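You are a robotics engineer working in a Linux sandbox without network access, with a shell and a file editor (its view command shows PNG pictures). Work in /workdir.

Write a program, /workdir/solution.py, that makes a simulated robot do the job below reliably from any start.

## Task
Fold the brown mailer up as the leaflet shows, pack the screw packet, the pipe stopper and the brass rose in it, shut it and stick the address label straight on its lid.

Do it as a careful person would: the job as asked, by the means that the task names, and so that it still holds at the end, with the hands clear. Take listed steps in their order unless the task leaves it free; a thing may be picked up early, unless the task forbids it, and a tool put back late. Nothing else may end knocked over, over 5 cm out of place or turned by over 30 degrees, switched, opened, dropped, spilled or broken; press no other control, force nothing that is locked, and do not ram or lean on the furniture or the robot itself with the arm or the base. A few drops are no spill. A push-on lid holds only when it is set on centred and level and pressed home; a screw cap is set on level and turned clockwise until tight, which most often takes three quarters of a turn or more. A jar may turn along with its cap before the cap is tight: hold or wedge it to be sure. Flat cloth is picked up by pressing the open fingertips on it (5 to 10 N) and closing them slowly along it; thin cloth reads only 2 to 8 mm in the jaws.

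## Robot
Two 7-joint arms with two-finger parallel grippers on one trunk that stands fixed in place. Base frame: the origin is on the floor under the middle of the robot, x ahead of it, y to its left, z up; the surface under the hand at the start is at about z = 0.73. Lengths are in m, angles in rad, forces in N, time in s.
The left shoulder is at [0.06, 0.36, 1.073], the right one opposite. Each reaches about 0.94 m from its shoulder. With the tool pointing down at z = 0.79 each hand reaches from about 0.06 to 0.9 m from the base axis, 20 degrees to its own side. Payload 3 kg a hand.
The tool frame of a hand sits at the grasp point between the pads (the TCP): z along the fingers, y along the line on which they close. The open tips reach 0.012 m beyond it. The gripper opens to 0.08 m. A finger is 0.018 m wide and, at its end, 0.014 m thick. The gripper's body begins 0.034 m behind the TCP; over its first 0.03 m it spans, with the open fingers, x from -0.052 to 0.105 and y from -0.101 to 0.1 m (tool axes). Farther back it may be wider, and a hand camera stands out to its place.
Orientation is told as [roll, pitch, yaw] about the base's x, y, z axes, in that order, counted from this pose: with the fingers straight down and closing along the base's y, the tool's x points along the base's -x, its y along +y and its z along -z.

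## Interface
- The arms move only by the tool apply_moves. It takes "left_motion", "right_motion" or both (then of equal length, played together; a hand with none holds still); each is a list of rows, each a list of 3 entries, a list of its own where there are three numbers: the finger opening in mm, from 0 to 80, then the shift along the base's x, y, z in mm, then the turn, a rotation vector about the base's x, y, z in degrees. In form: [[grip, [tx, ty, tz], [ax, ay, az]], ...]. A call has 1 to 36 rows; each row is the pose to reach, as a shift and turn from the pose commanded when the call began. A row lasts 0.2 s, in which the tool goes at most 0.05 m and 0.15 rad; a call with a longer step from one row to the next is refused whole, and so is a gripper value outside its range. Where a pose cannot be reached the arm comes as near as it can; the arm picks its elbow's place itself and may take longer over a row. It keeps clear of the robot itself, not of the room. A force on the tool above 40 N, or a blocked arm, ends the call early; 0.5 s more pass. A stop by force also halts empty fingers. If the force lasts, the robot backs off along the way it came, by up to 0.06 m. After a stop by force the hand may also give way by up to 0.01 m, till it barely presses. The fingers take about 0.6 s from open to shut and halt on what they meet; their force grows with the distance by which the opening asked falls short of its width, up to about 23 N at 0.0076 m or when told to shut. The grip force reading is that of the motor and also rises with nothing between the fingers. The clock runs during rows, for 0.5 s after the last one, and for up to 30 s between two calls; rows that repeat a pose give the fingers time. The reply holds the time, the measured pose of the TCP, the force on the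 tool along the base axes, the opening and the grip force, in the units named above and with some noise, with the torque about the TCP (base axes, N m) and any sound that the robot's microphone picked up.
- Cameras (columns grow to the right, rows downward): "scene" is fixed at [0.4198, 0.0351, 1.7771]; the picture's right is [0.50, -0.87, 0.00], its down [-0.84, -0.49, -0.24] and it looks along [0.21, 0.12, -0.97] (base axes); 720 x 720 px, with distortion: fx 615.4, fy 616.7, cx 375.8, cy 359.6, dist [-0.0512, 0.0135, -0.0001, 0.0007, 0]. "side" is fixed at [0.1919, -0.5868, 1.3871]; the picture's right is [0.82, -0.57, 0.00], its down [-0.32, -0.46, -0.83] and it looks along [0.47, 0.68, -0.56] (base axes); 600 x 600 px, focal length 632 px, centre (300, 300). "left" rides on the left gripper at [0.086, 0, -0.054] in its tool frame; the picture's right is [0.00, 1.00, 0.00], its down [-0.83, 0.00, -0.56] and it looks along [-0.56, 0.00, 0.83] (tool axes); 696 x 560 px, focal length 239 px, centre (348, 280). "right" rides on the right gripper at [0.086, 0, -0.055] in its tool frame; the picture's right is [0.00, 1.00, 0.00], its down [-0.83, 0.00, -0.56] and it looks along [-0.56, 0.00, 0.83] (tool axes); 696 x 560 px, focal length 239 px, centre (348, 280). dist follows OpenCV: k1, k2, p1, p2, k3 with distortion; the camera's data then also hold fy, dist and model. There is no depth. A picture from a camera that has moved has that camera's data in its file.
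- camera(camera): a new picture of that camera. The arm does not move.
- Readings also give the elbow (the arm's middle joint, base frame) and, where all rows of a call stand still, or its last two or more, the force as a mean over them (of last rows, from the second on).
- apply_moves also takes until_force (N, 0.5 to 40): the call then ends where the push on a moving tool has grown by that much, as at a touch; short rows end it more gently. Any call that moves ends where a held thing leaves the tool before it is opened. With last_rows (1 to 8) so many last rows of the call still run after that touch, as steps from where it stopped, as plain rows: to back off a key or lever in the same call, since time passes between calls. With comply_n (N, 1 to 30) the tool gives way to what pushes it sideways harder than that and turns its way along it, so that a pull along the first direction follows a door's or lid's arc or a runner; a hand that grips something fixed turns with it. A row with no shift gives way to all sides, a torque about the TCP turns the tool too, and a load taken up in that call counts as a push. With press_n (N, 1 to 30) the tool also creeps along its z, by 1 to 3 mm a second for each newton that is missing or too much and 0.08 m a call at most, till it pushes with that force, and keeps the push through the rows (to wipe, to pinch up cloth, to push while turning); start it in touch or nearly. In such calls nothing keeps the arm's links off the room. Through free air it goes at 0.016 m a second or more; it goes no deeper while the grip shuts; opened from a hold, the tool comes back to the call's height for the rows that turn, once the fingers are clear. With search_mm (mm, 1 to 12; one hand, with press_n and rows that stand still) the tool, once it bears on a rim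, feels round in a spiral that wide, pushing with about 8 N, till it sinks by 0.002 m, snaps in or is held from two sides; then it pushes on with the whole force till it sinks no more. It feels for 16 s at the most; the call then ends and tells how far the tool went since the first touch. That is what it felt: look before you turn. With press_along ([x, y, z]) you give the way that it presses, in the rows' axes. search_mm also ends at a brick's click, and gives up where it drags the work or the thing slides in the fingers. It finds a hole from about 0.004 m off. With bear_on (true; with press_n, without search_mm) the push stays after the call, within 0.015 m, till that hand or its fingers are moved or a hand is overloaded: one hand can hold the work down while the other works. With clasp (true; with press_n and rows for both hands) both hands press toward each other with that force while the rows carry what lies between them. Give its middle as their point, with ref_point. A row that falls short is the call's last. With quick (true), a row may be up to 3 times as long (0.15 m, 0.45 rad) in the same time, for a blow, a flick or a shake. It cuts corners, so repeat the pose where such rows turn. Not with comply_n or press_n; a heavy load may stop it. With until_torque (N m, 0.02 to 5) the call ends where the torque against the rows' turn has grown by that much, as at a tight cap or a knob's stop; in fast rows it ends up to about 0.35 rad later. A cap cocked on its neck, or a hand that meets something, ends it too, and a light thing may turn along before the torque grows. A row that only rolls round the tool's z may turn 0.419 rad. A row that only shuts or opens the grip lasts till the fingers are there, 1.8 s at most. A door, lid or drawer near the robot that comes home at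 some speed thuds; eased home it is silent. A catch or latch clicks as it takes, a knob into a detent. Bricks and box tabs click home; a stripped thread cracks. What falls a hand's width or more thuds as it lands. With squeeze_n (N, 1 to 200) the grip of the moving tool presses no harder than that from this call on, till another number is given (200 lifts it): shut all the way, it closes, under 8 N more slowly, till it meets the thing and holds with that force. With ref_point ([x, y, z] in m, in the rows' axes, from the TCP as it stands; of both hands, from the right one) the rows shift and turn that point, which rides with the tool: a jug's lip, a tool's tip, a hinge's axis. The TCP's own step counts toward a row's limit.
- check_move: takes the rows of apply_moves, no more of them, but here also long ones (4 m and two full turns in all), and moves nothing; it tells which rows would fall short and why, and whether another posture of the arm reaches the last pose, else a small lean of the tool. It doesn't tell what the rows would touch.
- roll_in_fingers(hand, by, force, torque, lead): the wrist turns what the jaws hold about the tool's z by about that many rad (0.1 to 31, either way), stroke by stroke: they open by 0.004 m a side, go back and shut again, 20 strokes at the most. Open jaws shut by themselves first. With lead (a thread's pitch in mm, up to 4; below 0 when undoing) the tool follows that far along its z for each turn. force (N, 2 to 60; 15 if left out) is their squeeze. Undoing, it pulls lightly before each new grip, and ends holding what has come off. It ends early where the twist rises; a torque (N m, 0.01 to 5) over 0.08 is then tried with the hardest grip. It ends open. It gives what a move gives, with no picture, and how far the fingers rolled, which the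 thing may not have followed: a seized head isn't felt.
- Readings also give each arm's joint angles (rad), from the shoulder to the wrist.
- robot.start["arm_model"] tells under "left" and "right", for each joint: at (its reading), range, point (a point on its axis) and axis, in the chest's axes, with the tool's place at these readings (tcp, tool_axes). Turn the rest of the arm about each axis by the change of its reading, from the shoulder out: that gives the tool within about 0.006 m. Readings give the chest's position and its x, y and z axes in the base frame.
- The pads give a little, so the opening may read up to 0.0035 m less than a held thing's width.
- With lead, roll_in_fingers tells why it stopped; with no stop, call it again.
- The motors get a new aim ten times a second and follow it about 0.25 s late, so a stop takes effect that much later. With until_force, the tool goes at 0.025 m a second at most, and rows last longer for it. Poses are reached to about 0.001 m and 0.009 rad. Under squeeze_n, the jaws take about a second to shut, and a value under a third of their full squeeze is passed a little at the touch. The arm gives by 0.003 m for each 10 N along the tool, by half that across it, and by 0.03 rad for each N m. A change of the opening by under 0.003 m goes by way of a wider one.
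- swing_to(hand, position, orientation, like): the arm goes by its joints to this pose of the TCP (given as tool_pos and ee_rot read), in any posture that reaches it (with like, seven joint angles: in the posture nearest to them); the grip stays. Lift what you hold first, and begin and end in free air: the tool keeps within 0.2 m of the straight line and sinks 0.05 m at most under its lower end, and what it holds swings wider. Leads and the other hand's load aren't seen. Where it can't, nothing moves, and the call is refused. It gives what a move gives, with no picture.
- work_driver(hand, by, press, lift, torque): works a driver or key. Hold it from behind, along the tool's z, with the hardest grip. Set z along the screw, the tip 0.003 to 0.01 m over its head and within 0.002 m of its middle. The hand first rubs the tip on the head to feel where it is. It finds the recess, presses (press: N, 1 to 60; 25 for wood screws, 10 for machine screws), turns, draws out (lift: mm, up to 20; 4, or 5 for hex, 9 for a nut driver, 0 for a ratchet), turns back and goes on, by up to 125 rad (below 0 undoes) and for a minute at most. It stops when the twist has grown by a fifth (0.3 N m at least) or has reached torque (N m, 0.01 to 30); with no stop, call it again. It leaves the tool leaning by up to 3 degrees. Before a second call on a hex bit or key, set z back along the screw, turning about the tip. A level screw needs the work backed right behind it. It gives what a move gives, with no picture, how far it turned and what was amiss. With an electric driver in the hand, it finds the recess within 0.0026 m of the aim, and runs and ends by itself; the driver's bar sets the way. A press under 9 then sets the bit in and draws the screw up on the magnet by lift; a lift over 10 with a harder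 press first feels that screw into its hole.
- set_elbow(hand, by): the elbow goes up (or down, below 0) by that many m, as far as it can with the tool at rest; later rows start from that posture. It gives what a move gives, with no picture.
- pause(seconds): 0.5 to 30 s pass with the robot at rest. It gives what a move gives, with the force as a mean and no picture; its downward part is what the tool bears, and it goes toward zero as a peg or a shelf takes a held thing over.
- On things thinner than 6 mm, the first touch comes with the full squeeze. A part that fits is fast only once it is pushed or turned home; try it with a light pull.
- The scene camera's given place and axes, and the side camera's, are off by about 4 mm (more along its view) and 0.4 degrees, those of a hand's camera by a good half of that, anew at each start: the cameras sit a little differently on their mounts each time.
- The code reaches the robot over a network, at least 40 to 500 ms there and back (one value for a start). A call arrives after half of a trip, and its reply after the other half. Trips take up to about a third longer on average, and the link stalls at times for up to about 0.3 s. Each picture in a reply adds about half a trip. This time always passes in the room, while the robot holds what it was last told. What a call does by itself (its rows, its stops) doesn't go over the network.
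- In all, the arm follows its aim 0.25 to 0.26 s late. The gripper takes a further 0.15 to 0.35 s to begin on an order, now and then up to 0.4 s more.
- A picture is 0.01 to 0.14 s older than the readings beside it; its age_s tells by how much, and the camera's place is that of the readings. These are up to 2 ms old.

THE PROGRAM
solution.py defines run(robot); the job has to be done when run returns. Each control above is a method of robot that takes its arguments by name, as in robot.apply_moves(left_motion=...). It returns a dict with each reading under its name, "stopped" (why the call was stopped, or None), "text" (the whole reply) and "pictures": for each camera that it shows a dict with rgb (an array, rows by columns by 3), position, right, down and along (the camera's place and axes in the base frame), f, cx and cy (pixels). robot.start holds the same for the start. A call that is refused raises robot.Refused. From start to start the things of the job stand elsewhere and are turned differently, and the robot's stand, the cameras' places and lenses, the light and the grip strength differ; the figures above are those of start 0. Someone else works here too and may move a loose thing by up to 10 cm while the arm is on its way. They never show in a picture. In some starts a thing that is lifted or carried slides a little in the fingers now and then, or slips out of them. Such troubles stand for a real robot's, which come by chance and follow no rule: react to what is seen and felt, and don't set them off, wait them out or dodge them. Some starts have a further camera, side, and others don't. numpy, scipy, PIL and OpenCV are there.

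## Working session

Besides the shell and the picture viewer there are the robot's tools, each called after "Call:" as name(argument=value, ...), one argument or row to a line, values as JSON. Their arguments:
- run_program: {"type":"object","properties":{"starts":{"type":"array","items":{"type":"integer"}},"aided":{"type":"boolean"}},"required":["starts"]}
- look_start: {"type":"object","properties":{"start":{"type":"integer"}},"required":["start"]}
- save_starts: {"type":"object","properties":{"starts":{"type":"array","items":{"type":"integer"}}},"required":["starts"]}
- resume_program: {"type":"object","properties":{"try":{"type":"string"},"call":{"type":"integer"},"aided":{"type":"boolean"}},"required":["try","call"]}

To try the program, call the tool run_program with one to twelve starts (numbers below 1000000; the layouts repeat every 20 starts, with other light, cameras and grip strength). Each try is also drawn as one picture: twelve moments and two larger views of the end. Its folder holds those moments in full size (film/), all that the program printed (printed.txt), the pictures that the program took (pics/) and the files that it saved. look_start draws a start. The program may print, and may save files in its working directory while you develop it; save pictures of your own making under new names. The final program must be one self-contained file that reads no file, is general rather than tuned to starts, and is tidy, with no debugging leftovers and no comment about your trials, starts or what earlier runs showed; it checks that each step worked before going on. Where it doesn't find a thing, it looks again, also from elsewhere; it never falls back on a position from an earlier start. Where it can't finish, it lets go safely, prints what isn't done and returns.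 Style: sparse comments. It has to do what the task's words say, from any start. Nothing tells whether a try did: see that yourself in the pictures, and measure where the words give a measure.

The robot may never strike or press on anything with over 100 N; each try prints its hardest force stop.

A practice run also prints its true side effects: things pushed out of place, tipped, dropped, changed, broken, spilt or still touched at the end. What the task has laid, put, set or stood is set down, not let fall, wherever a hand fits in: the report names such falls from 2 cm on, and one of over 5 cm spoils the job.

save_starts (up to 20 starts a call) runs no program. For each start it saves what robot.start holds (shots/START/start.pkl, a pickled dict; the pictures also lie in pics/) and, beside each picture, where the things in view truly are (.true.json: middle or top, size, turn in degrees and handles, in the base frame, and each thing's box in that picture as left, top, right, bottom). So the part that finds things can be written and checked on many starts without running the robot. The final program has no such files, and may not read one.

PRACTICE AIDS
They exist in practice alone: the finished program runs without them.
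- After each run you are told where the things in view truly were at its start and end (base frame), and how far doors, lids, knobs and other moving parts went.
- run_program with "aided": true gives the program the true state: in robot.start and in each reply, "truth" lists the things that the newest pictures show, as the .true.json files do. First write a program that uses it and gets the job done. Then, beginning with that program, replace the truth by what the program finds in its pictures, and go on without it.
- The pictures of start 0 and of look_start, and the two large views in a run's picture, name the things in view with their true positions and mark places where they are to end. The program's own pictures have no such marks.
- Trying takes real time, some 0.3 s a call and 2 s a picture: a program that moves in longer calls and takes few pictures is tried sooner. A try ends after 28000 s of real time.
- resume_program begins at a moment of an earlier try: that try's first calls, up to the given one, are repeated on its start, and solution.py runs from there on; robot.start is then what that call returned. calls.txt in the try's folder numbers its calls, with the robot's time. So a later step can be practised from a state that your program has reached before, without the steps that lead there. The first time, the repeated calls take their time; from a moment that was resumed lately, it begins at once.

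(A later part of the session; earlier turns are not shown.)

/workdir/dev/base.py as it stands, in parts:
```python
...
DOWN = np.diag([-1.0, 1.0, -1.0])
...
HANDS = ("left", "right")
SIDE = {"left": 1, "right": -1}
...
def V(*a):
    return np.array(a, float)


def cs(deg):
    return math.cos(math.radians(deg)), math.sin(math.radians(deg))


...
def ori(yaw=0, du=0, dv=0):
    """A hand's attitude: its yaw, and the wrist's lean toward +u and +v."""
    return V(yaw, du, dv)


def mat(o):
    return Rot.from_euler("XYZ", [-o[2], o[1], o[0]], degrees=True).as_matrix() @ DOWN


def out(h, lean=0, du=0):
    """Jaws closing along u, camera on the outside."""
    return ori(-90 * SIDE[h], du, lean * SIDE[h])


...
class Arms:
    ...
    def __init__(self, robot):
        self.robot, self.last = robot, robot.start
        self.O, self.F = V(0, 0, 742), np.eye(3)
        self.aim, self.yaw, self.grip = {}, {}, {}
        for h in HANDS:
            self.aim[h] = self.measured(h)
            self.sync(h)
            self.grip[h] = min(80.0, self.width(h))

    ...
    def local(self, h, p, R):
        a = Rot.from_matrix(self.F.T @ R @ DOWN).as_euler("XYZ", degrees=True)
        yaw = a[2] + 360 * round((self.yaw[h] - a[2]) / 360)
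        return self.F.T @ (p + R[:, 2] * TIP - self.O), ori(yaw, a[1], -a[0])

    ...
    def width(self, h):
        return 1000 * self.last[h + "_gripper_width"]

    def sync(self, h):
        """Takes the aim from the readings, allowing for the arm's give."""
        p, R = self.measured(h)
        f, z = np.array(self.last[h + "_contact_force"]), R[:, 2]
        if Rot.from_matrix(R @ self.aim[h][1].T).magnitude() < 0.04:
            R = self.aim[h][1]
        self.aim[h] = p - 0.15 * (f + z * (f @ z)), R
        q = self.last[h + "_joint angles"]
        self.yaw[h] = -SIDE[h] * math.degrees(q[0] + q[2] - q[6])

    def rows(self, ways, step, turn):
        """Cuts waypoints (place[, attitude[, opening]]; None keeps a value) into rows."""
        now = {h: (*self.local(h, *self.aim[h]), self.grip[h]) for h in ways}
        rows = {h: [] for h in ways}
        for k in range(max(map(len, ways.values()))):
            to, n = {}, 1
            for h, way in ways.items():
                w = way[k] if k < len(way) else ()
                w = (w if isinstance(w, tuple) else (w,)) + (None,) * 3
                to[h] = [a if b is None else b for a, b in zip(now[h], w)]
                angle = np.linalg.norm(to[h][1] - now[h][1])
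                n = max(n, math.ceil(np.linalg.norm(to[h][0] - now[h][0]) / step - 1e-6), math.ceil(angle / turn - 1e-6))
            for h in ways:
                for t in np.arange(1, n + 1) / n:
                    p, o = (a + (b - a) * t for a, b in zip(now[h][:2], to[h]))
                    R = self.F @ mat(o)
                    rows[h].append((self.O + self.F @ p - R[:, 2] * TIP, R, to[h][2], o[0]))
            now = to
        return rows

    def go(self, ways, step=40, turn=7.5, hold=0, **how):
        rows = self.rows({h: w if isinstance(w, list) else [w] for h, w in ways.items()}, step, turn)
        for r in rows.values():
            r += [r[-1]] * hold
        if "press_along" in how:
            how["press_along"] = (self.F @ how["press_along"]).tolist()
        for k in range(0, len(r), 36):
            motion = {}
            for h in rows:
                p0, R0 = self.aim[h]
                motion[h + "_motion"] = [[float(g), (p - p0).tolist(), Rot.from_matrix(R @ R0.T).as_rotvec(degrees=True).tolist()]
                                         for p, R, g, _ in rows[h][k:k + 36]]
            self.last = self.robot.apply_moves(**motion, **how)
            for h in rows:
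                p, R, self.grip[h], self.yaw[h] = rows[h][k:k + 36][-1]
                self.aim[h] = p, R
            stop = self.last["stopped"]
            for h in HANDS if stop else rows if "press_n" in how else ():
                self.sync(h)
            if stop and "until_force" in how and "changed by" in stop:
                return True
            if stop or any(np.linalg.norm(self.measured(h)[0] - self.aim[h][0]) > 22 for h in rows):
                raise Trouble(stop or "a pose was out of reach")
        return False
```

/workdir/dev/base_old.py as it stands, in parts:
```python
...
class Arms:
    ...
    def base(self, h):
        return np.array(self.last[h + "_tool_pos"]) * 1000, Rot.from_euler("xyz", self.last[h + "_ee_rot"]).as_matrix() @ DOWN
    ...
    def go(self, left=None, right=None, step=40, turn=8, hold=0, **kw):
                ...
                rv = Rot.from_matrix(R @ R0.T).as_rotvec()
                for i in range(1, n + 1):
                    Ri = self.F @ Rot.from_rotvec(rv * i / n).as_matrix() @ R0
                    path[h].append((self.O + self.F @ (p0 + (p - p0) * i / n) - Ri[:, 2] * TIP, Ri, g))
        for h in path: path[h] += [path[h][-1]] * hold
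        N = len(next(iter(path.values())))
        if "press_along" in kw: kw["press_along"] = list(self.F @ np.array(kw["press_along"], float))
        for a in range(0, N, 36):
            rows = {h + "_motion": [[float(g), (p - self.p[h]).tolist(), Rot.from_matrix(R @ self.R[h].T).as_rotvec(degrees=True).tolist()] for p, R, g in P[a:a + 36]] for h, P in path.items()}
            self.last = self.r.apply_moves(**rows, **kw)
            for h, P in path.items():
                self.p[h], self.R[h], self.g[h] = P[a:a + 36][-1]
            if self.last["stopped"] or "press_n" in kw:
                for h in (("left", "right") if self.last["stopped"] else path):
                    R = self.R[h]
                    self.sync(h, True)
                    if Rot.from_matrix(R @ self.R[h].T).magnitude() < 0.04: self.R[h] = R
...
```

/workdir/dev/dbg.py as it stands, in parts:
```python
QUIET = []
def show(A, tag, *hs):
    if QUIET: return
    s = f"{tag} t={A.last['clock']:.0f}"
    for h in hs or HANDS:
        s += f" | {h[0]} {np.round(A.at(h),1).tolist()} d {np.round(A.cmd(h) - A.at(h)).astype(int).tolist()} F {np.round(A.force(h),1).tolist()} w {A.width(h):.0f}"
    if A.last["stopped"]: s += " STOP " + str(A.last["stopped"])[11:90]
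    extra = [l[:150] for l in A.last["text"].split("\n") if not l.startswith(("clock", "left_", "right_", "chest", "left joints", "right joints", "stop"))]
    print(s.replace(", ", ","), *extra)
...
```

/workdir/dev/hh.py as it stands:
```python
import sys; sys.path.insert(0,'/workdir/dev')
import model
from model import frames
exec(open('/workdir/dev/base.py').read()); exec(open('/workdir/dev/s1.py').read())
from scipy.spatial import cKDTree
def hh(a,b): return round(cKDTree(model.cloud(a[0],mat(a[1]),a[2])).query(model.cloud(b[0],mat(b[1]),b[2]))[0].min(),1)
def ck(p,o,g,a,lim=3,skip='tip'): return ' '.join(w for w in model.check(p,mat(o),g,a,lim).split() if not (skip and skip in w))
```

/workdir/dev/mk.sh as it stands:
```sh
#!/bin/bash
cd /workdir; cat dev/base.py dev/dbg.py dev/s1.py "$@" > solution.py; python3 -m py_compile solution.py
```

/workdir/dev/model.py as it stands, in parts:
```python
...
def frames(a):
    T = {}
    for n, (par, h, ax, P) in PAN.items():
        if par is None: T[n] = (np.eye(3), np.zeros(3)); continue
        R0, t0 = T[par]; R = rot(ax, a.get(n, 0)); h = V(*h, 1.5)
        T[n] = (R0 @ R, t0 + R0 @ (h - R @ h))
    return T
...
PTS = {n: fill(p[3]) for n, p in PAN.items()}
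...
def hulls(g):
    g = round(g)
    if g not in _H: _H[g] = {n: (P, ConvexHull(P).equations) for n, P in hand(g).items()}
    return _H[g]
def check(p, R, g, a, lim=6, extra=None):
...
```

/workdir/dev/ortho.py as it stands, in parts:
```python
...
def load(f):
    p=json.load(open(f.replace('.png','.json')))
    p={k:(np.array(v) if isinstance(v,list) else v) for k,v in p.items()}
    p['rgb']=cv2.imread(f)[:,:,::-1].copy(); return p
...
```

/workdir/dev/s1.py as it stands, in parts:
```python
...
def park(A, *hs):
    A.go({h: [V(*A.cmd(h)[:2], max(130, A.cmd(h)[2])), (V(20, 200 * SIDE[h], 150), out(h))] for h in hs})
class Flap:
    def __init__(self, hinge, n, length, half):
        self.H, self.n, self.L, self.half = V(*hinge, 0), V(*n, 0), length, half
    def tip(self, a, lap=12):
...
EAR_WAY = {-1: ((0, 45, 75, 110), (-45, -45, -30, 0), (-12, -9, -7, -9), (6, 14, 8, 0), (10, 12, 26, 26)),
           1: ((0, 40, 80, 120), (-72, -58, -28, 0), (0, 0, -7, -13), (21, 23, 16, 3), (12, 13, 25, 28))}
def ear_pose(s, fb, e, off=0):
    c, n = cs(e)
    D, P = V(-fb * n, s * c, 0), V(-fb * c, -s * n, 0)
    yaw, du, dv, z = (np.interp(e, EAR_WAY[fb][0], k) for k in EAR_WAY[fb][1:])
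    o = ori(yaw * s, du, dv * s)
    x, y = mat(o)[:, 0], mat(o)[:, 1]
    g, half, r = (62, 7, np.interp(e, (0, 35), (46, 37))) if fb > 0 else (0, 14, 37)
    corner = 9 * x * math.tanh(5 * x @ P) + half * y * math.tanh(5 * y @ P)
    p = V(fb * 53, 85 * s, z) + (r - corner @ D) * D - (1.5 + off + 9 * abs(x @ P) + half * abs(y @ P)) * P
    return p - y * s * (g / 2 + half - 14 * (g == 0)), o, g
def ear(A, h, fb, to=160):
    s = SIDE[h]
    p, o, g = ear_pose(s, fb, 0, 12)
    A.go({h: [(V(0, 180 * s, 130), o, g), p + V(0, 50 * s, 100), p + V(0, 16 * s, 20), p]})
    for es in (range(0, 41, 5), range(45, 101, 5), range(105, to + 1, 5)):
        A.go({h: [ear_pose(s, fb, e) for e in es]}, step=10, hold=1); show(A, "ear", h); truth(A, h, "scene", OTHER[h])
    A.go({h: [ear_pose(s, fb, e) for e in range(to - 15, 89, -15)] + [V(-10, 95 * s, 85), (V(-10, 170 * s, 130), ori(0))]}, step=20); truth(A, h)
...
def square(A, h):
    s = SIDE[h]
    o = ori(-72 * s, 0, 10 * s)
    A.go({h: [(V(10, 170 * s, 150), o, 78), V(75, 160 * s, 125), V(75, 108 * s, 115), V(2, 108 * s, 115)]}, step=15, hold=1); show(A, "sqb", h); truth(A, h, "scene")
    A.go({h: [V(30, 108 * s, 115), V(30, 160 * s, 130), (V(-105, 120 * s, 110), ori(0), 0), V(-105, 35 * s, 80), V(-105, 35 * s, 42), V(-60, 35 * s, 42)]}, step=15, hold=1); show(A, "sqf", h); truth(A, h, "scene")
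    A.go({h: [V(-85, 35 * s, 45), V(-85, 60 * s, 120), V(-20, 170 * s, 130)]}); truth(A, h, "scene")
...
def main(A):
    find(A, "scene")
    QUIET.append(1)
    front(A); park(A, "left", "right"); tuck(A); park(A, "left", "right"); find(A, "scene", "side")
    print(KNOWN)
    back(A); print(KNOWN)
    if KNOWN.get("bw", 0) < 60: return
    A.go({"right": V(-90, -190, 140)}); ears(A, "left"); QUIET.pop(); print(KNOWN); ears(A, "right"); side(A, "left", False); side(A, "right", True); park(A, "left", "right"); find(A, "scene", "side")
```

Call:
run_program(
  starts=[8],
  aided=true,
)

```text
start 8: the program ran to its end; ended at 171 s after 93 calls; force stops 1, the hardest at 47 N; side effects: parcel right inner is still touched; picture: runs/051_start8/film.png
truly, at the start (base frame, m): brown mailer middle [0.438, -0.04, 0.743], turned -90.0 degrees; screw packet middle [0.523, 0.224, 0.75], turned -109.0 degrees; brown mailer inside top [0.442, -0.04, 0.745], turned -90.0 degrees; pipe stopper middle [0.415, 0.3, 0.75], turned -7.0 degrees; brass rose middle [0.649, 0.3, 0.75], turned -109.0 degrees; address label middle [0.493, -0.34, 0.817], turned -90.0 degrees; brown mailer left inner wall middle [0.438, 0.143, 0.743], turned to -0.0 degrees (shut 90.0, open 0.0); brown mailer right lid wing middle [0.599, -0.138, 0.743], turned to 0.0 degrees (shut 90.0, open 0.0); brown mailer left wall top middle [0.438, 0.111, 0.743], turned to -0.0 degrees (shut 90.0, open 0.0); brown mailer right back ear middle [0.518, -0.147, 0.743], turned to 0.0 degrees (shut 90.0, open 0.0); label feeder middle [0.554, -0.34, 0.779], turned -90.0 degrees; brown mailer left outer wall middle [0.438, 0.078, 0.743], turned to 0.0 degrees (shut 90.0, open 0.0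); brown mailer lid middle [0.598, -0.04, 0.743], turned to -0.0 degrees (shut 90.0, open 0.0); brown mailer tuck flap middle [0.674, -0.04, 0.743], turned to -0.0 degrees (shut 90.0, open 0.0); brown mailer left back ear middle [0.518, 0.068, 0.743], turned to 0.0 degrees (shut 90.0, open 0.0); brown mailer back wall middle [0.519, -0.04, 0.743], turned to -0.0 degrees (shut 90.0, open 0.0)
truly, at the end (base frame, m): brown mailer middle [0.445, -0.04, 0.743], turned -90.0 degrees; screw packet middle [0.523, 0.224, 0.75], turned -109.0 degrees; brown mailer inside top [0.449, -0.04, 0.745], turned -90.0 degrees; pipe stopper middle [0.415, 0.3, 0.75], turned -7.0 degrees; brass rose middle [0.649, 0.3, 0.75], turned -109.0 degrees; address label middle [0.493, -0.34, 0.817], turned -90.0 degrees; brown mailer right wall top middle [0.446, -0.191, 0.743], turned to -0.3 degrees (shut 90.0, open 0.0); brown mailer right inner wall middle [0.446, -0.223, 0.743], turned to 0.3 degrees (shut 90.0, open 0.0); brown mailer right outer wall middle [0.446, -0.158, 0.743], turned to 0.0 degrees (shut 90.0, open 0.0); brown mailer left back ear middle [0.517, 0.067, 0.763], turned to -3.9 degrees (shut 90.0, open 0.0); brown mailer left lid wing middle [0.539, 0.057, 0.837], turned to 19.0 degrees (shut 90.0, open 0.0); brown mailer right front ear middle [0.389, -0.148, 0.771], turned to -3.2 degrees (shut 90.0, open 0.0); brown mailer left wall top middle [0.445, 0.111, 0.744], turned to -0.5 degrees (shut 90.0, open 0.0); brown mailer left outer wall middle [0.445, 0.078, 0.744], turned to 0.2 degrees (shut 90.0, open 0.0); brown mailer right back ear middle [0.518, -0.147, 0.763], turned to -3.8 degrees (shut 90.0, open 0.0); brown mailer left inner wall middle [0.445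, 0.143, 0.744], turned to 0.4 degrees (shut 90.0, open 0.0)
truly, parts that move: brown mailer left inner wall turns from 90 (shut) to 0 (open) degrees: -0 at the start, -0 to 0.6 on the way, 0.4 at the end; brown mailer right lid wing turns from 90 (shut) to 0 (open) degrees: 0 at the start, 0 to 0 on the way, 0 at the end; brown mailer left wall top turns from 90 (shut) to 0 (open) degrees: -0 at the start, -0.6 to -0 on the way, -0.5 at the end; brown mailer right back ear turns from 90 (shut) to 0 (open) degrees: 0 at the start, -20.2 to 0 on the way, -3.8 at the end; brown mailer left outer wall turns from 90 (shut) to 0 (open) degrees: 0 at the start, -0.2 to 0.3 on the way, 0.2 at the end; brown mailer lid turns from 90 (shut) to 0 (open) degrees: -0 at the start, -0 to 7.6 on the way, 1.4 at the end; brown mailer tuck flap turns from 90 (shut) to 0 (open) degrees: -0 at the start, -0 to 113.8 on the way, 33.3 at the end; brown mailer left back ear turns from 90 (shut) to 0 (open) degrees: 0 at the start, -20.2 to 0.3 on the way, -3.9 at the end
   T: box [438,-40,1] y0 t0
pry 0.8 1.2 r-1.5 1.2 F-1
pry 0.6 1.3 r0.1 1.3 F8
{'fw': 39, 'tf': 59}
{'fw': 82, 'tf': 34, 'bw': 84, 'l': 1, 'lbe': -6, 'rbe': -20, 'lfe': -3, 'rfe': -3}
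{'fw': 82, 'tf': 34, 'bw': 84, 'l': 1, 'lbe': -6, 'rbe': -20, 'lfe': -3, 'rfe': -3}
TROUBLE stopped in row 16 (left hand): the force on the tool passed its limit at 47 N (the readings are from after the stop); the commanded pose is now the measured one
ABORT t=170 | l [52.7,138.6,59.0] d [0,0,1] F [2.1,0.5,-2.3] w 62 | r [0.9,-160.9,5.2] d [0,0,0] F [2.3,0.1,1.5] w 70 STOP row 16 (left hand): the force on the tool passed its limit at 47 N (the reading
   T: lbe=-4 llw=19 rbe=-4 box [2,-1,1] y0 t0
```

```bash
cd /workdir
cat > dev/clear.py <<'E'
exec(open('/workdir/dev/hh.py').read())
def box(u0,u1,v0,v1,z0,z1,d=4):
    g=np.stack(np.meshgrid(np.arange(u0,u1+1,d),np.arange(v0,v1+1,d),np.arange(z0,z1+1,d)),-1).reshape(-1,3).astype(float)
    return g[(g[:,0]<u0+d)|(g[:,1]<v0+d)|(g[:,2]>z1-d)]
FEED=np.r_[box(56,120,241,330,0,63),box(33,77,260,340,75,75)]
def world(a,names):
    T=frames(a); return np.concatenate([model.PTS[n][::2]@T[n][0].T+T[n][1] for n in names])
def gap(p,o,g,Q,parts=None):
    R=mat(o); L=(Q-p)@R
    return min((L@E[:,:3].T+E[:,3]).max(1).min() for n,(P,E) in model.hulls(g).items() if parts is None or n in parts)
def low(p,o,g):
    R=mat(o); return {n:(P@R.T+p)[:,2].min() for n,(P,E) in model.hulls(g).items()}
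E
cat > /tmp/c2.py <<'E'
exec(open('/workdir/dev/clear.py').read())
W=np.concatenate([world({'back':b,'tuck':35},['wingL','tuck']) for b in (82,90)]); W=W[W[:,1]>40]
def pose(e,yaw,du,dv,g,r,z,off=0):
    c,n=cs(e); D,P=V(-n,c,0),V(-c,-n,0)
    o=ori(yaw,du,dv); x,y=mat(o)[:,0],mat(o)[:,1]
    corner=9*x*math.tanh(5*x@P)+7*y*math.tanh(5*y@P)
    p=V(53,85,z)+(r-corner@D)*D-(1.5+off+9*abs(x@P)+7*abs(y@P))*P
    return p-y*(g/2+7),o,g
rng=np.random.default_rng(0)
for e,off in ((0,7),(20,0),(40,0),(60,0)):
  res=[]
  for i in range(700):
    yaw,du,dv,g,z=rng.choice([-100,-90,-80,-70,-60,-50]),rng.choice([-8,-4,0]),rng.choice([16,20,24,27]),rng.choice([48,64,80]),rng.choice([13,16])
    P=pose(e,yaw,du,dv,g,46 if e<10 else 41,z,off); l=low(*P)
    if min(l['f-tip'],l['f+tip'])<6 or l['cam']<9: continue
    a,b=gap(*P,W),gap(*P,FEED)
    res.append((round(min(a,b-3),1),round(a),round(b),int(yaw),int(du),int(dv),int(g),int(z)))
  print(e,sorted(set(res))[::-1][:6])
E
python3 /tmp/c2.py
```

```text
0 [(np.float64(13.9), 14, 20, -90, 0, 27, 80, 13), (np.float64(12.6), 13, 19, -90, 0, 27, 80, 16), (np.float64(10.2), 10, 14, -90, -4, 27, 64, 16), (np.float64(9.6), 10, 17, -90, 0, 24, 80, 13), (np.float64(8.6), 9, 14, -90, -4, 24, 64, 16), (np.float64(8.4), 8, 14, -90, 0, 24, 80, 16)]
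20 [(np.float64(16.7), 17, 22, -90, 0, 27, 80, 13), (np.float64(16.5), 16, 41, -80, -4, 27, 80, 13), (np.float64(15.3), 15, 42, -80, -4, 27, 80, 16), (np.float64(15.3), 15, 22, -90, 0, 27, 64, 13), (np.float64(15.3), 15, 20, -90, -4, 27, 64, 16), (np.float64(15.1), 15, 33, -80, -4, 27, 64, 13)]
40 [(np.float64(21.2), 21, 40, -70, -8, 27, 80, 16), (np.float64(19.9), 20, 38, -70, -8, 27, 64, 16), (np.float64(19.9), 20, 33, -60, -8, 27, 80, 16), (np.float64(19.4), 19, 39, -70, -4, 27, 80, 13), (np.float64(18.9), 19, 43, -70, -8, 24, 80, 13), (np.float64(18.3), 18, 40, -70, -4, 27, 80, 16)]
60 [(np.float64(22.8), 23, 38, -60, -8, 27, 80, 16), (np.float64(22.5), 23, 34, -60, -8, 27, 64, 13), (np.float64(21.9), 22, 38, -50, -8, 27, 80, 13), (np.float64(21.4), 21, 35, -60, -8, 27, 64, 16), (np.float64(21.1), 21, 44, -50, -8, 24, 80, 16), (np.float64(21.1), 21, 43, -50, -8, 24, 80, 13)]
```

```bash
cd /workdir; python3 - <<'E'
s=open('dev/s1.py').read()
s=s.replace("1: ((0, 40, 80, 120), (-72, -58, -28, 0), (0, 0, -7, -13), (21, 23, 16, 3), (12, 13, 25, 28))","1: ((0, 40, 80, 120), (-90, -70, -35, 0), (0, -6, -9, -13), (26, 26, 18, 3), (13, 14, 25, 28))")
s=s.replace("(62, 7, np.interp(e, (0, 35), (46, 37)))","(80 if e < 8 else 66 if e < 22 else 52, 7, np.interp(e, (0, 60), (46, 37)))")
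s=s.replace("ear_pose(s, fb, 0, 12)","ear_pose(s, fb, 0, 8)")
s=s.replace("[(V(0, 180 * s, 130), o, g), p + V(0, 50 * s, 100), p + V(0, 16 * s, 20), p]","[(V(0, 190 * s, 130), o, g), p + V(-8, 50 * s, 60), p + V(-8, 22 * s, 3), p + V(0, 15 * s, 0), p]")
open('dev/s1.py','w').write(s)
E
cat > /tmp/c.py <<'E'
exec(open('/workdir/dev/clear.py').read())
for fb,n in ((1,'bearL'),(-1,'fearL')):
  p,o,g=ear_pose(1,fb,0,8)
  for q in (V(0,190,130),p+V(-8,50,60),p+V(-8,22,3),p+V(0,15,0),p): print(np.round(q),model.check(q,mat(o),g,{'front':84,'back':86,'tuck':35},8),round(gap(q,o,g,FEED)))
for e in list(range(0,61,10))+[80,100,120]:
    p,o,g=ear_pose(1,1,e)
    print(e,np.round(p),np.round(o),model.check(p,mat(o),g,{'front':84,'back':88,'tuck':35,'bearL':e},7),round(gap(p,o,g,FEED)))
o=ori(-72,0,10)
for q,b in ((V(10,170,150),70),(V(75,160,125),70),(V(75,108,115),70),(V(2,108,115),92)): print(np.round(q),model.check(q,mat(o),78,{'front':84,'back':b,'tuck':35},8),round(gap(q,o,78,FEED)))
E
python3 /tmp/c.py
```

```text
[  0. 190. 130.]  41
[ 15. 181.  73.]  4
[ 15. 153.  16.] f+tip/innerL:6.6 f-tip/innerL:6.7 8
[ 23. 146.  13.] f-tip/innerL:4.2 f-tip/topL:5.3 f+tip/bearL:7.9 14
[ 23. 131.  13.] f-tip/outerL:4.6 f+tip/bearL:6.6 18
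[  0. 190. 130.]  58
[-86. 168.  70.]  56
[-86. 140.  13.]  70
[-78. 133.  10.] f-tip/board:7.0 f+tip/fearL:8.0 69
[-78. 118.  10.] f+up/fearL:4.8 f+tip/fearL:5.7 f-tip/board:7.0 80
0 [ 15. 131.  13.] [-90.   0.  26.] f+tip/bearL:0.4 f+up/bearL:2.2 f+tip/outerL:4.3 f-tip/outerL:4.6 20
10 [ 14. 129.  14.] [-85.  -2.  26.] f+tip/bearL:0.9 f+up/bearL:3.0 f+tip/outerL:4.4 f-tip/outerL:5.3 20
20 [  7. 125.  15.] [-80.  -3.  26.] f+tip/bearL:0.6 f+up/bearL:3.4 f+tip/outerL:4.3 f-up/fearL:5.8 f-tip/outerL:6.1 33
30 [  7. 121.  15.] [-75.  -4.  26.] f+tip/bearL:0.4 f+up/bearL:3.8 f+tip/outerL:4.4 f-tip/outerL:6.7 41
40 [  2. 114.  16.] [-70.  -6.  26.] f+tip/bearL:0.3 f-up/fearL:2.2 f+up/bearL:3.6 body/fearL:4.2 f+tip/outerL:4.7 37
50 [ -2. 105.  20.] [-61.  -7.  24.] f-up/fearL:0.1 f+tip/bearL:0.5 body/fearL:2.9 f+up/bearL:4.0 f-tip/fearL:6.3 f+tip/outerL:6.6 35
60 [-4. 95. 24.] [-52.  -8.  22.] f+tip/bearL:-0.0 f-up/fearL:2.4 f-up/front:3.1 f+up/bearL:4.2 body/fearL:5.7 f-tip/fearL:6.9 35
80 [-5. 76. 31.] [-35.  -9.  18.] f+tip/bearL:-0.3 f+up/bearL:4.1 61
100 [ 0. 58. 30.] [-18. -11.  10.] f+tip/bearL:0.1 f+up/bearL:3.6 86
120 [12. 42. 30.] [  0. -13.   3.] f+tip/bearL:0.1 f+up/bearL:2.8 block/lid:2.8 wrist/tuck:5.0 96
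[ 10. 170. 150.]  67
[ 75. 160. 125.]  64
[ 75. 108. 115.] block/tuck:-2.9 62
[  2. 108. 115.] f+tip/wingL:-8.2 f+up/wingL:-8.1 block/tuck:-1.4 66
```

```bash
cd /workdir; python3 - <<'E'
s=open('dev/s1.py').read()
s=s.replace("p + V(-8, 50 * s, 60), p + V(-8, 22 * s, 3), p + V(0, 15 * s, 0), p]","p + V(-16, 45 * s, 60), p + V(-16, 17 * s, 2), p + V(0, 13 * s, 0), p]")
s=s.replace("o = ori(-72 * s, 0, 10 * s)","o = out(h, 22)").replace("V(75, 108 * s, 115), V(2, 108 * s, 115)]","V(75, 112 * s, 115), V(6, 112 * s, 115)]").replace("V(30, 108 * s, 115)","V(30, 112 * s, 115)")
open('dev/s1.py','w').write(s)
E
cat > /tmp/c.py <<'E'
exec(open('/workdir/dev/clear.py').read())
o=out('left',22)
for q,b in ((V(10,170,150),70),(V(75,160,125),70),(V(75,112,115),70),(V(6,112,115),92)): print(np.round(q),model.check(q,mat(o),78,{'front':84,'back':b,'tuck':35},8),round(gap(q,o,78,FEED)))
E
python3 /tmp/c.py; dev/mk.sh
```

```text
[ 10. 170. 150.]  64
[ 75. 160. 125.]  45
[ 75. 112. 115.]  35
[  6. 112. 115.] f+tip/wingL:-3.9 f+up/wingL:-1.5 block/tuck:7.9 35
```

Call:
run_program(
  starts=[8],
  aided=true,
)

```text
start 8: the program ran to its end; ended at 245 s after 142 calls; force stops 0; side effects: parcel right back ear is still touched; parcel left inner is still touched; picture: runs/052_start8/film.png
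truly, at the start (base frame, m): brown mailer middle [0.438, -0.04, 0.743], turned -90.0 degrees; screw packet middle [0.523, 0.224, 0.75], turned -109.0 degrees; brown mailer inside top [0.442, -0.04, 0.745], turned -90.0 degrees; pipe stopper middle [0.415, 0.3, 0.75], turned -7.0 degrees; brass rose middle [0.649, 0.3, 0.75], turned -109.0 degrees; address label middle [0.493, -0.34, 0.817], turned -90.0 degrees; brown mailer left inner wall middle [0.438, 0.143, 0.743], turned to -0.0 degrees (shut 90.0, open 0.0); brown mailer right lid wing middle [0.599, -0.138, 0.743], turned to 0.0 degrees (shut 90.0, open 0.0); brown mailer left wall top middle [0.438, 0.111, 0.743], turned to -0.0 degrees (shut 90.0, open 0.0); brown mailer right back ear middle [0.518, -0.147, 0.743], turned to 0.0 degrees (shut 90.0, open 0.0); label feeder middle [0.554, -0.34, 0.779], turned -90.0 degrees; brown mailer left outer wall middle [0.438, 0.078, 0.743], turned to 0.0 degrees (shut 90.0, open 0.0); brown mailer lid middle [0.598, -0.04, 0.743], turned to -0.0 degrees (shut 90.0, open 0.0); brown mailer tuck flap middle [0.674, -0.04, 0.743], turned to -0.0 degrees (shut 90.0, open 0.0); brown mailer left back ear middle [0.518, 0.068, 0.743], turned to 0.0 degrees (shut 90.0, open 0.0); brown mailer back wall middle [0.519, -0.04, 0.743], turned to -0.0 degrees (shut 90.0, open 0.0)
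truly, at the end (base frame, m): brown mailer middle [0.446, -0.04, 0.744], turned -90.0 degrees; screw packet middle [0.523, 0.224, 0.75], turned -109.0 degrees; brown mailer inside top [0.45, -0.04, 0.746], turned -90.0 degrees; brass rose middle [0.649, 0.3, 0.75], turned -109.0 degrees; address label middle [0.493, -0.34, 0.817], turned -90.0 degrees; brown mailer left wall top middle [0.446, 0.111, 0.743], turned to -0.7 degrees (shut 90.0, open 0.0); brown mailer left inner wall middle [0.447, 0.143, 0.743], turned to 0.8 degrees (shut 90.0, open 0.0); brown mailer right back ear middle [0.483, -0.124, 0.778], turned to 92.3 degrees (shut 90.0, open 0.0); brown mailer left outer wall middle [0.446, 0.078, 0.743], turned to 0.5 degrees (shut 90.0, open 0.0); brown mailer right outer wall middle [0.446, -0.158, 0.746], turned to 0.1 degrees (shut 90.0, open 0.0); brown mailer right front ear middle [0.381, -0.147, 0.77], turned to -4.5 degrees (shut 90.0, open 0.0); brown mailer left back ear middle [0.484, 0.049, 0.776], turned to 80.8 degrees (shut 90.0, open 0.0); brown mailer front wall middle [0.382, -0.04, 0.771], turned to 65.3 degrees (shut 90.0, open 0.0); brown mailer left front ear middle [0.404, 0.048, 0.778], turned to 84.0 degrees (shut 90.0, open 0.0); brown mailer right wall top middle [0.446, -0.191, 0.746], turned to -0.7 degrees (shut 90.0, open 0.0); brown mailer back wall middle [0.505, -0.04, 0.773], turned to 74.9 degrees (shut 90.0, open 0.0)
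truly, parts that move: brown mailer left inner wall turns from 90 (shut) to 0 (open) degrees: -0 at the start, -0 to 0.8 on the way, 0.8 at the end; brown mailer right lid wing turns from 90 (shut) to 0 (open) degrees: 0 at the start, 0 to 0 on the way, 0 at the end; brown mailer left wall top turns from 90 (shut) to 0 (open) degrees: -0 at the start, -0.8 to -0 on the way, -0.7 at the end; brown mailer right back ear turns from 90 (shut) to 0 (open) degrees: 0 at the start, -18 to 92.7 on the way, 92.3 at the end; brown mailer left outer wall turns from 90 (shut) to 0 (open) degrees: 0 at the start, -0.2 to 0.9 on the way, 0.5 at the end; brown mailer lid turns from 90 (shut) to 0 (open) degrees: -0 at the start, -0 to 8 on the way, 1.1 at the end; brown mailer tuck flap turns from 90 (shut) to 0 (open) degrees: -0 at the start, -0 to 113.5 on the way, 33.1 at the end; brown mailer left back ear turns from 90 (shut) to 0 (open) degrees: 0 at the start, -18 to 146.8 on the way, 80.8 at the end
   T: box [438,-40,1] y0 t0
pry 1.2 0.9 r-1.9 0.9 F1
pry 1.0 0.9 r0.4 0.9 F6
{'fw': 38, 'tf': 59}
{'fw': 82, 'tf': 34, 'bw': 84, 'l': 1, 'lbe': -5, 'rbe': -18, 'lfe': -5, 'rfe': -5}
{'fw': 71, 'tf': 34, 'bw': 68, 'l': 1, 'lbe': 81, 'rbe': -5, 'lfe': 84, 'rfe': -5, 'row': 0}
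hold t=230 | l [1.1,161.4,4.6] d [-1,0,-9] F [-4.2,3.5,22.8] w 69
ear t=237 | r [1.2,-113.3,14.9] d [1,-1,1] F [0.1,-2.0,0.3] w 53
   T: rbe=42 box [1,-1,2] y0 t0
ear t=242 | r [-3.3,-64.5,30.0] d [4,7,0] F [-0.9,-0.8,-0.4] w 53 right hand out of reach, approached as far as the arm can: row 11 (row 11: joint 1, 6 at its end (1 is at the shoulder); short by 0.003 m and 0.035 ra
   T: bw=76 fw=65 rbe=93 box [1,-1,3] y0 t1
{'fw': 65, 'tf': 34, 'bw': 76, 'l': 1, 'lbe': 81, 'rbe': 93, 'lfe': 84, 'rfe': -5, 'row': 0}
TROUBLE a pose was out of reach
ABORT t=244 | l [1.9,161.0,4.8] d [-2,1,-9] F [-2.2,2.2,21.5] w 69 | r [-2.0,-64.9,30.1] d [32,41,0] F [-0.1,-1.0,0.3] w 53 right hand out of reach, approached as far as the arm can: row 1 (row 1: joint 1, 6 at its end (1 is at the shoulder); short by 0.005 m and 0.07 rad)
   T: box [1,-1,2] y0 t1
```

```bash
cd /workdir; python3 - <<'E'
import pickle,numpy as np
for n in (8,1):
  S=pickle.load(open(f'shots/{n}/start.pkl','rb'))
  for h in ('left','right'):
    m=S['arm_model'][h]; print(h,np.round(m['range'],2).tolist(),np.round(m['at'],2).tolist(), S[h+'_elbow'])
m=S['arm_model']['right']; print(np.round(m['axis'],2).tolist(), np.round(m['point'],3).tolist())
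E
ls runs/052_start8 | head; tail -3 runs/052_start8/printed.txt | cut -c1-600
```

```text
left [[-2.86, 2.86], [-1.73, 1.73], [-2.86, 2.86], [0.1, 3.04], [-2.86, 2.86], [-0.58, 3.12], [-3.65, 2.08]] [0.09, -0.39, 0.11, 2.58, 0.05, 0.96, 0.16] [0.0134, 0.3565, 1.3974]
right [[-2.86, 2.86], [-1.73, 1.73], [-2.86, 2.86], [0.1, 3.04], [-2.86, 2.86], [-0.58, 3.12], [-3.65, 2.08]] [0.25, 0.11, 0.09, 1.92, -0.01, 1.11, 0.34] [0.1694, -0.3222, 1.3783]
left [[-2.86, 2.86], [-1.73, 1.73], [-2.86, 2.86], [0.1, 3.04], [-2.86, 2.86], [-0.58, 3.12], [-3.65, 2.08]] [0.0, -0.11, 0.01, 2.45, 0.0, 0.81, 0.02] [0.1065, 0.3581, 1.396]
right [[-2.86, 2.86], [-1.73, 1.73], [-2.86, 2.86], [0.1, 3.04], [-2.86, 2.86], [-0.58, 3.12], [-3.65, 2.08]] [0.1, 0.06, 0.09, 2.14, -0.01, 0.95, 0.19] [0.1589, -0.3437, 1.3831]
[[0.0, 0.0, 1.0], [-0.1, 1.0, 0.0], [0.06, 0.01, 1.0], [-0.19, 0.98, 0.01], [0.8, 0.16, -0.58], [-0.19, 0.98, 0.0], [-0.0, 0.0, -1.0]] [[0.06, -0.36, 0.0], [0.06, -0.36, 0.0], [0.078, -0.358, 0.316], [0.159, -0.343, 0.311], [0.512, -0.274, 0.153], [0.512, -0.274, 0.153], [0.599, -0.257, 0.046]]
calls.txt
film
film.png
pics
printed.txt
solution.py
TROUBLE a pose was out of reach
ABORT t=244 | l [1.9,161.0,4.8] d [-2,1,-9] F [-2.2,2.2,21.5] w 69 | r [-2.0,-64.9,30.1] d [32,41,0] F [-0.1,-1.0,0.3] w 53 right hand out of reach, approached as far as the arm can: row 1 (row 1: joint 1, 6 at its end (1 is at the shoulder); short by 0.005 m and 0.07 rad)
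   T: box [1,-1,2] y0 t1
```

View /workdir/runs/052_start8/film.png

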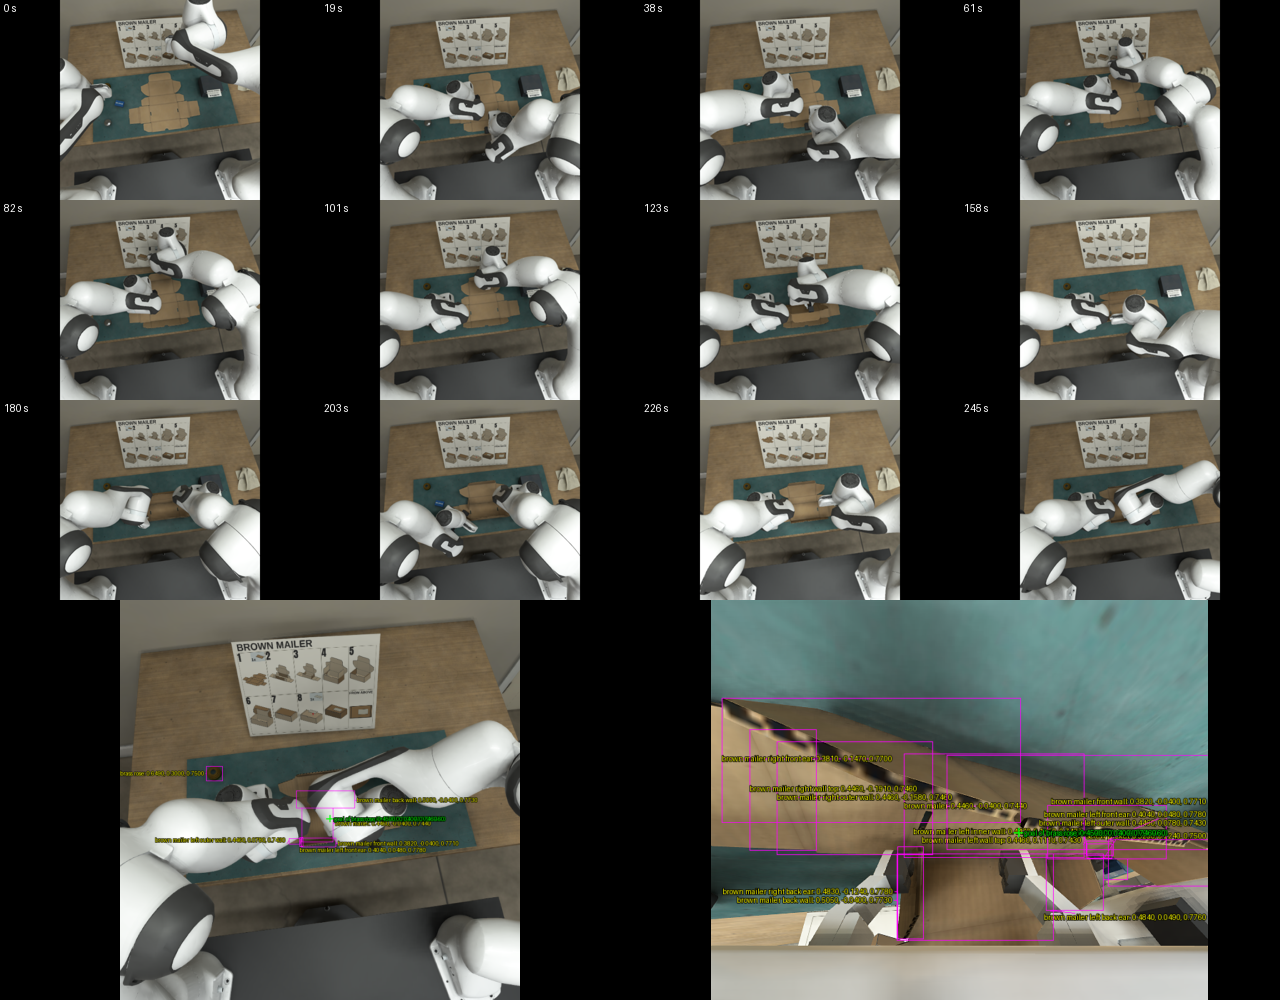

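```bash
cd /workdir; cat > dev/swivel.py <<'E'
import sys; sys.path.insert(0,'/workdir/dev')
import numpy as np, ik
from scipy.spatial.transform import Rotation as Rot
def swivel(h,q):
    _,_,A,P=ik.fk(h,q); S,E,W=P[0],P[3],P[5]
    n=(W-S)/np.linalg.norm(W-S); e=(E-S)-n*((E-S)@n); up=np.array([0,0,1.])-n*n[2]; up/=np.linalg.norm(up)
    return np.degrees(np.arctan2(np.cross(up,e)@n,up@e))*(1 if h=='right' else -1)
def solve(h,p,R,psi,q=None,n=25):
    q=np.array(ik.M[h]['at'],float) if q is None else q.copy()
    for _ in range(n):
        p0,R0,A,P=ik.fk(h,q); s0=swivel(h,q)
        g=np.array([(swivel(h,q+1e-4*d)-s0)/1e-4 if i<4 else 0 for i,d in enumerate(np.eye(7))])
        e=np.r_[p-p0,0.3*Rot.from_matrix(R@R0.T).as_rotvec(),(psi-s0)*0.003]
        J=np.r_[np.cross(A,p0-P).T,0.3*A.T,[g*0.003]]
        d=np.linalg.solve(J.T@J+2e-5*np.eye(7),J.T@e); q+=d*min(1,0.3/np.abs(d).max())
        if np.linalg.norm(e)<2e-4: break
    return q,np.linalg.norm(e)
E
cat > /tmp/c.py <<'E'
exec(open('/workdir/dev/hh.py').read())
from swivel import *
for xy,P in (((446,-40),(V(-2,-65,30),ori(26,-10,-14))),((388,10),(V(0,0,30),ori(0))),((388,10),(V(12,-40,30),ori(0,-13,-3))),((388,10),(V(15,-131,13),ori(90,0,-26))),((388,-40),(V(-124,-28,2),ori(90,0,-8)))):
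    print(xy,P)
    R=mat(P[1]); p=(np.array([*xy,742])+P[0]-12*R[:,2])/1000
    for psi in (-30,0,30,60,90):
        q,e=solve('right',p,R,psi); print('  ',psi,np.round(q,2),round(e,3),np.round(ik.fk('right',q)[3][3],2))
E
python3 /tmp/c.py
```

```text
(446, -40) (array([ -2., -65.,  30.]), array([ 26., -10., -14.]))
   -30 [ 1.69  0.66 -0.92  2.46  1.75  0.51 -1.17] 0.0 [ 0.1  -0.12  1.29]
   0 [ 0.75  0.41 -0.    2.44  1.59  0.06 -1.26] 0.0 [ 0.21 -0.22  1.33]
   30 [-0.56  0.7   0.85  2.45 -1.68  0.28  1.32] 0.0 [ 0.3  -0.44  1.28]
   60 [-0.91  1.13  1.16  2.48 -1.83  0.73  1.2 ] 0.0 [ 0.3  -0.55  1.18]
   90 [-1.1   1.61  1.27  2.52 -2.    1.17  1.05] 0.0 [ 0.27 -0.61  1.04]
(388, 10) (array([ 0.,  0., 30.]), array([0., 0., 0.]))
   -30 [ 1.83  0.7  -0.87  2.31  1.03  0.61  0.14] 0.0 [ 0.06 -0.11  1.28]
   0 [ 0.85  0.42 -0.    2.39  0.    0.33  0.85] 0.0 [ 0.2  -0.21  1.33]
   30 [-0.14  0.69  0.87  2.31 -1.03  0.61  1.55] 0.0 [ 0.31 -0.33  1.28]
   60 [-0.45  1.14  1.21  2.27 -1.44  1.03  1.7 ] 0.0 [ 0.36 -0.42  1.18]
   90 [-0.58  1.62  1.4   2.27 -1.73  1.47  1.7 ] 0.0 [ 0.37 -0.47  1.04]
(388, 10) (array([ 12., -40.,  30.]), array([  0., -13.,  -3.]))
   -30 [ 1.88  0.7  -0.85  2.43  1.37  0.32 -0.13] 0.0 [ 0.04 -0.11  1.28]
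   0 [ 0.65  0.4  -0.    2.47 -1.05  0.11  1.7 ] 0.0 [ 0.22 -0.24  1.33]
   30 [-0.28  0.67  0.91  2.42 -1.55  0.56  1.93] 0.0 [ 0.3  -0.36  1.29]
   60 [-0.6   1.12  1.22  2.43 -1.78  1.01  1.88] 0.0 [ 0.35 -0.46  1.19]
   90 [-0.75  1.61  1.35  2.46 -2.    1.45  1.76] 0.0 [ 0.35 -0.52  1.04]
(388, 10) (array([  15., -131.,   13.]), array([ 90.,   0., -26.]))
   -30 [ 1.61  0.63 -0.96  2.56  1.82  0.83 -2.47] 0.0 [ 0.12 -0.13  1.3 ]
   0 [ 0.62  0.37 -0.    2.53  1.66  0.37 -2.57] 0.0 [ 0.22 -0.25  1.34]
   30 [-0.6   0.77  0.71  2.53 -1.48  0.02 -0.14] 0.0 [ 0.31 -0.47  1.26]
   60 [-1.01  1.17  1.02  2.54 -1.7   0.48 -0.16] 0.0 [ 0.28 -0.58  1.16]
   90 [-1.27  1.62  1.12  2.57 -1.86  0.93 -0.27] 0.0 [ 0.22 -0.64  1.02]
(388, -40) (array([-124.,  -28.,    2.]), array([90.,  0., -8.]))
   -30 [ 2.18  0.63 -0.92  2.67  1.74  0.52 -1.9 ] 0.0 [-0.02 -0.14  1.3 ]
   0 [ 1.18  0.38 -0.    2.64  1.62  0.05 -2.01] 0.0 [ 0.13 -0.18  1.34]
   30 [-0.31  0.66  0.86  2.66 -1.7   0.36  0.54] 0.0 [ 0.3  -0.37  1.29]
   60 [-0.68  1.1   1.12  2.69 -1.83  0.82  0.42] 0.0 [ 0.34 -0.49  1.18]
   90 [-0.91  1.57  1.17  2.72 -1.98  1.27  0.28] 0.0 [ 0.31 -0.56  1.04]
```

```bash
cd /workdir
cat > /tmp/c.py <<'E'
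exec(open('/workdir/dev/hh.py').read())
from swivel import *
for xy in ((388,-40),(488,-40),(588,-90)):
  for h in HANDS:
    P=(V(20,200*SIDE[h],150),out(h))
    R=mat(P[1]); p=(np.array([*xy,742])+P[0]-12*R[:,2])/1000
    q,e=solve(h,p,R,55); print(xy,h,np.round(q,2),round(e,3),np.round(ik.fk(h,q)[3][3],2))
E
python3 /tmp/c.py
python3 - <<'E'
s=open('/workdir/dev/base.py').read()
s=s.replace('''    def rows(self''','''    def elbow_out(self, h):
        """Swings the elbow to the side, which keeps the wrist away from its singular pose."""
        p, R = self.aim[h]
        like = V(0.8, 1.0, -1.1, 2.25, 1.45, 1.1, -0.1) * np.tile([SIDE[h], 1], 4)[:7]
        self.last = self.robot.swing_to(hand=h, position=(p / 1000).tolist(), like=like.tolist(),
                                        orientation=Rot.from_matrix(R @ DOWN).as_euler("xyz").tolist())

    def rows(self''')
s=s.replace('''        q = self.last[h + "_joint angles"]
        self.yaw[h] = -SIDE[h] * math.degrees(q[0] + q[2] - q[6])
''','')
s=s.replace("self.aim, self.yaw, self.grip = {}, {}, {}","self.aim, self.grip = {}, {}")
s=s.replace("yaw = a[2] + 360 * round((self.yaw[h] - a[2]) / 360)","yaw = a[2] - 360 * round((a[2] + 70 * SIDE[h]) / 360)")
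s=s.replace("R, to[h][2], o[0]))","R, to[h][2]))").replace("for p, R, g, _ in","for p, R, g in").replace("p, R, self.grip[h], self.yaw[h] =","p, R, self.grip[h] =")
open('/workdir/dev/base.py','w').write(s)
s=open('/workdir/dev/s1.py').read()
s=s.replace('''out(h))] for h in hs})
''','''out(h))] for h in hs})
    for h in hs:
        a = posture(A, h); A.elbow_out(h); print("park", a, "->", posture(A, h))
''')
s=s.replace("    QUIET.append(1)\n","    QUIET.append(1); park(A, \"left\", \"right\")\n")
open('/workdir/dev/s1.py','w').write(s)
s=open('/workdir/dev/dbg.py').read()
s=s.replace('def show(','''def posture(A, h):
    return f"e{A.last[h + '_elbow'][2]:.2f} q" + ",".join(f"{x:.1f}" for x in A.last[h + "_joint angles"][4:])
def show(''').replace('''w {A.width(h):.0f}"''','''w {A.width(h):.0f} {posture(A, h)}"''')
open('/workdir/dev/dbg.py','w').write(s)
E
dev/mk.sh
```

```text
(388, -40) left [ 1.92 -0.96 -1.49  2.61 -1.17  1.09 -0.25] 0.0 [0.22 0.57 1.26]
(388, -40) right [-1.53  0.96  1.72  2.72 -1.17  1.08 -0.44] 0.0 [ 0.15 -0.61  1.26]
(488, -40) left [ 2.11 -0.96 -1.65  2.33 -1.14  1.11 -0.4 ] 0.0 [0.26 0.54 1.25]
(488, -40) right [-1.28  0.95  1.54  2.42 -1.15  1.1  -0.54] 0.0 [ 0.21 -0.58  1.25]
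(588, -90) left [ 2.45 -1.   -1.82  1.94 -1.09  1.17 -0.5 ] 0.0 [0.32 0.48 1.23]
(588, -90) right [-1.14  0.98  1.39  2.12 -1.11  1.14 -0.75] 0.0 [ 0.25 -0.57  1.24]
```

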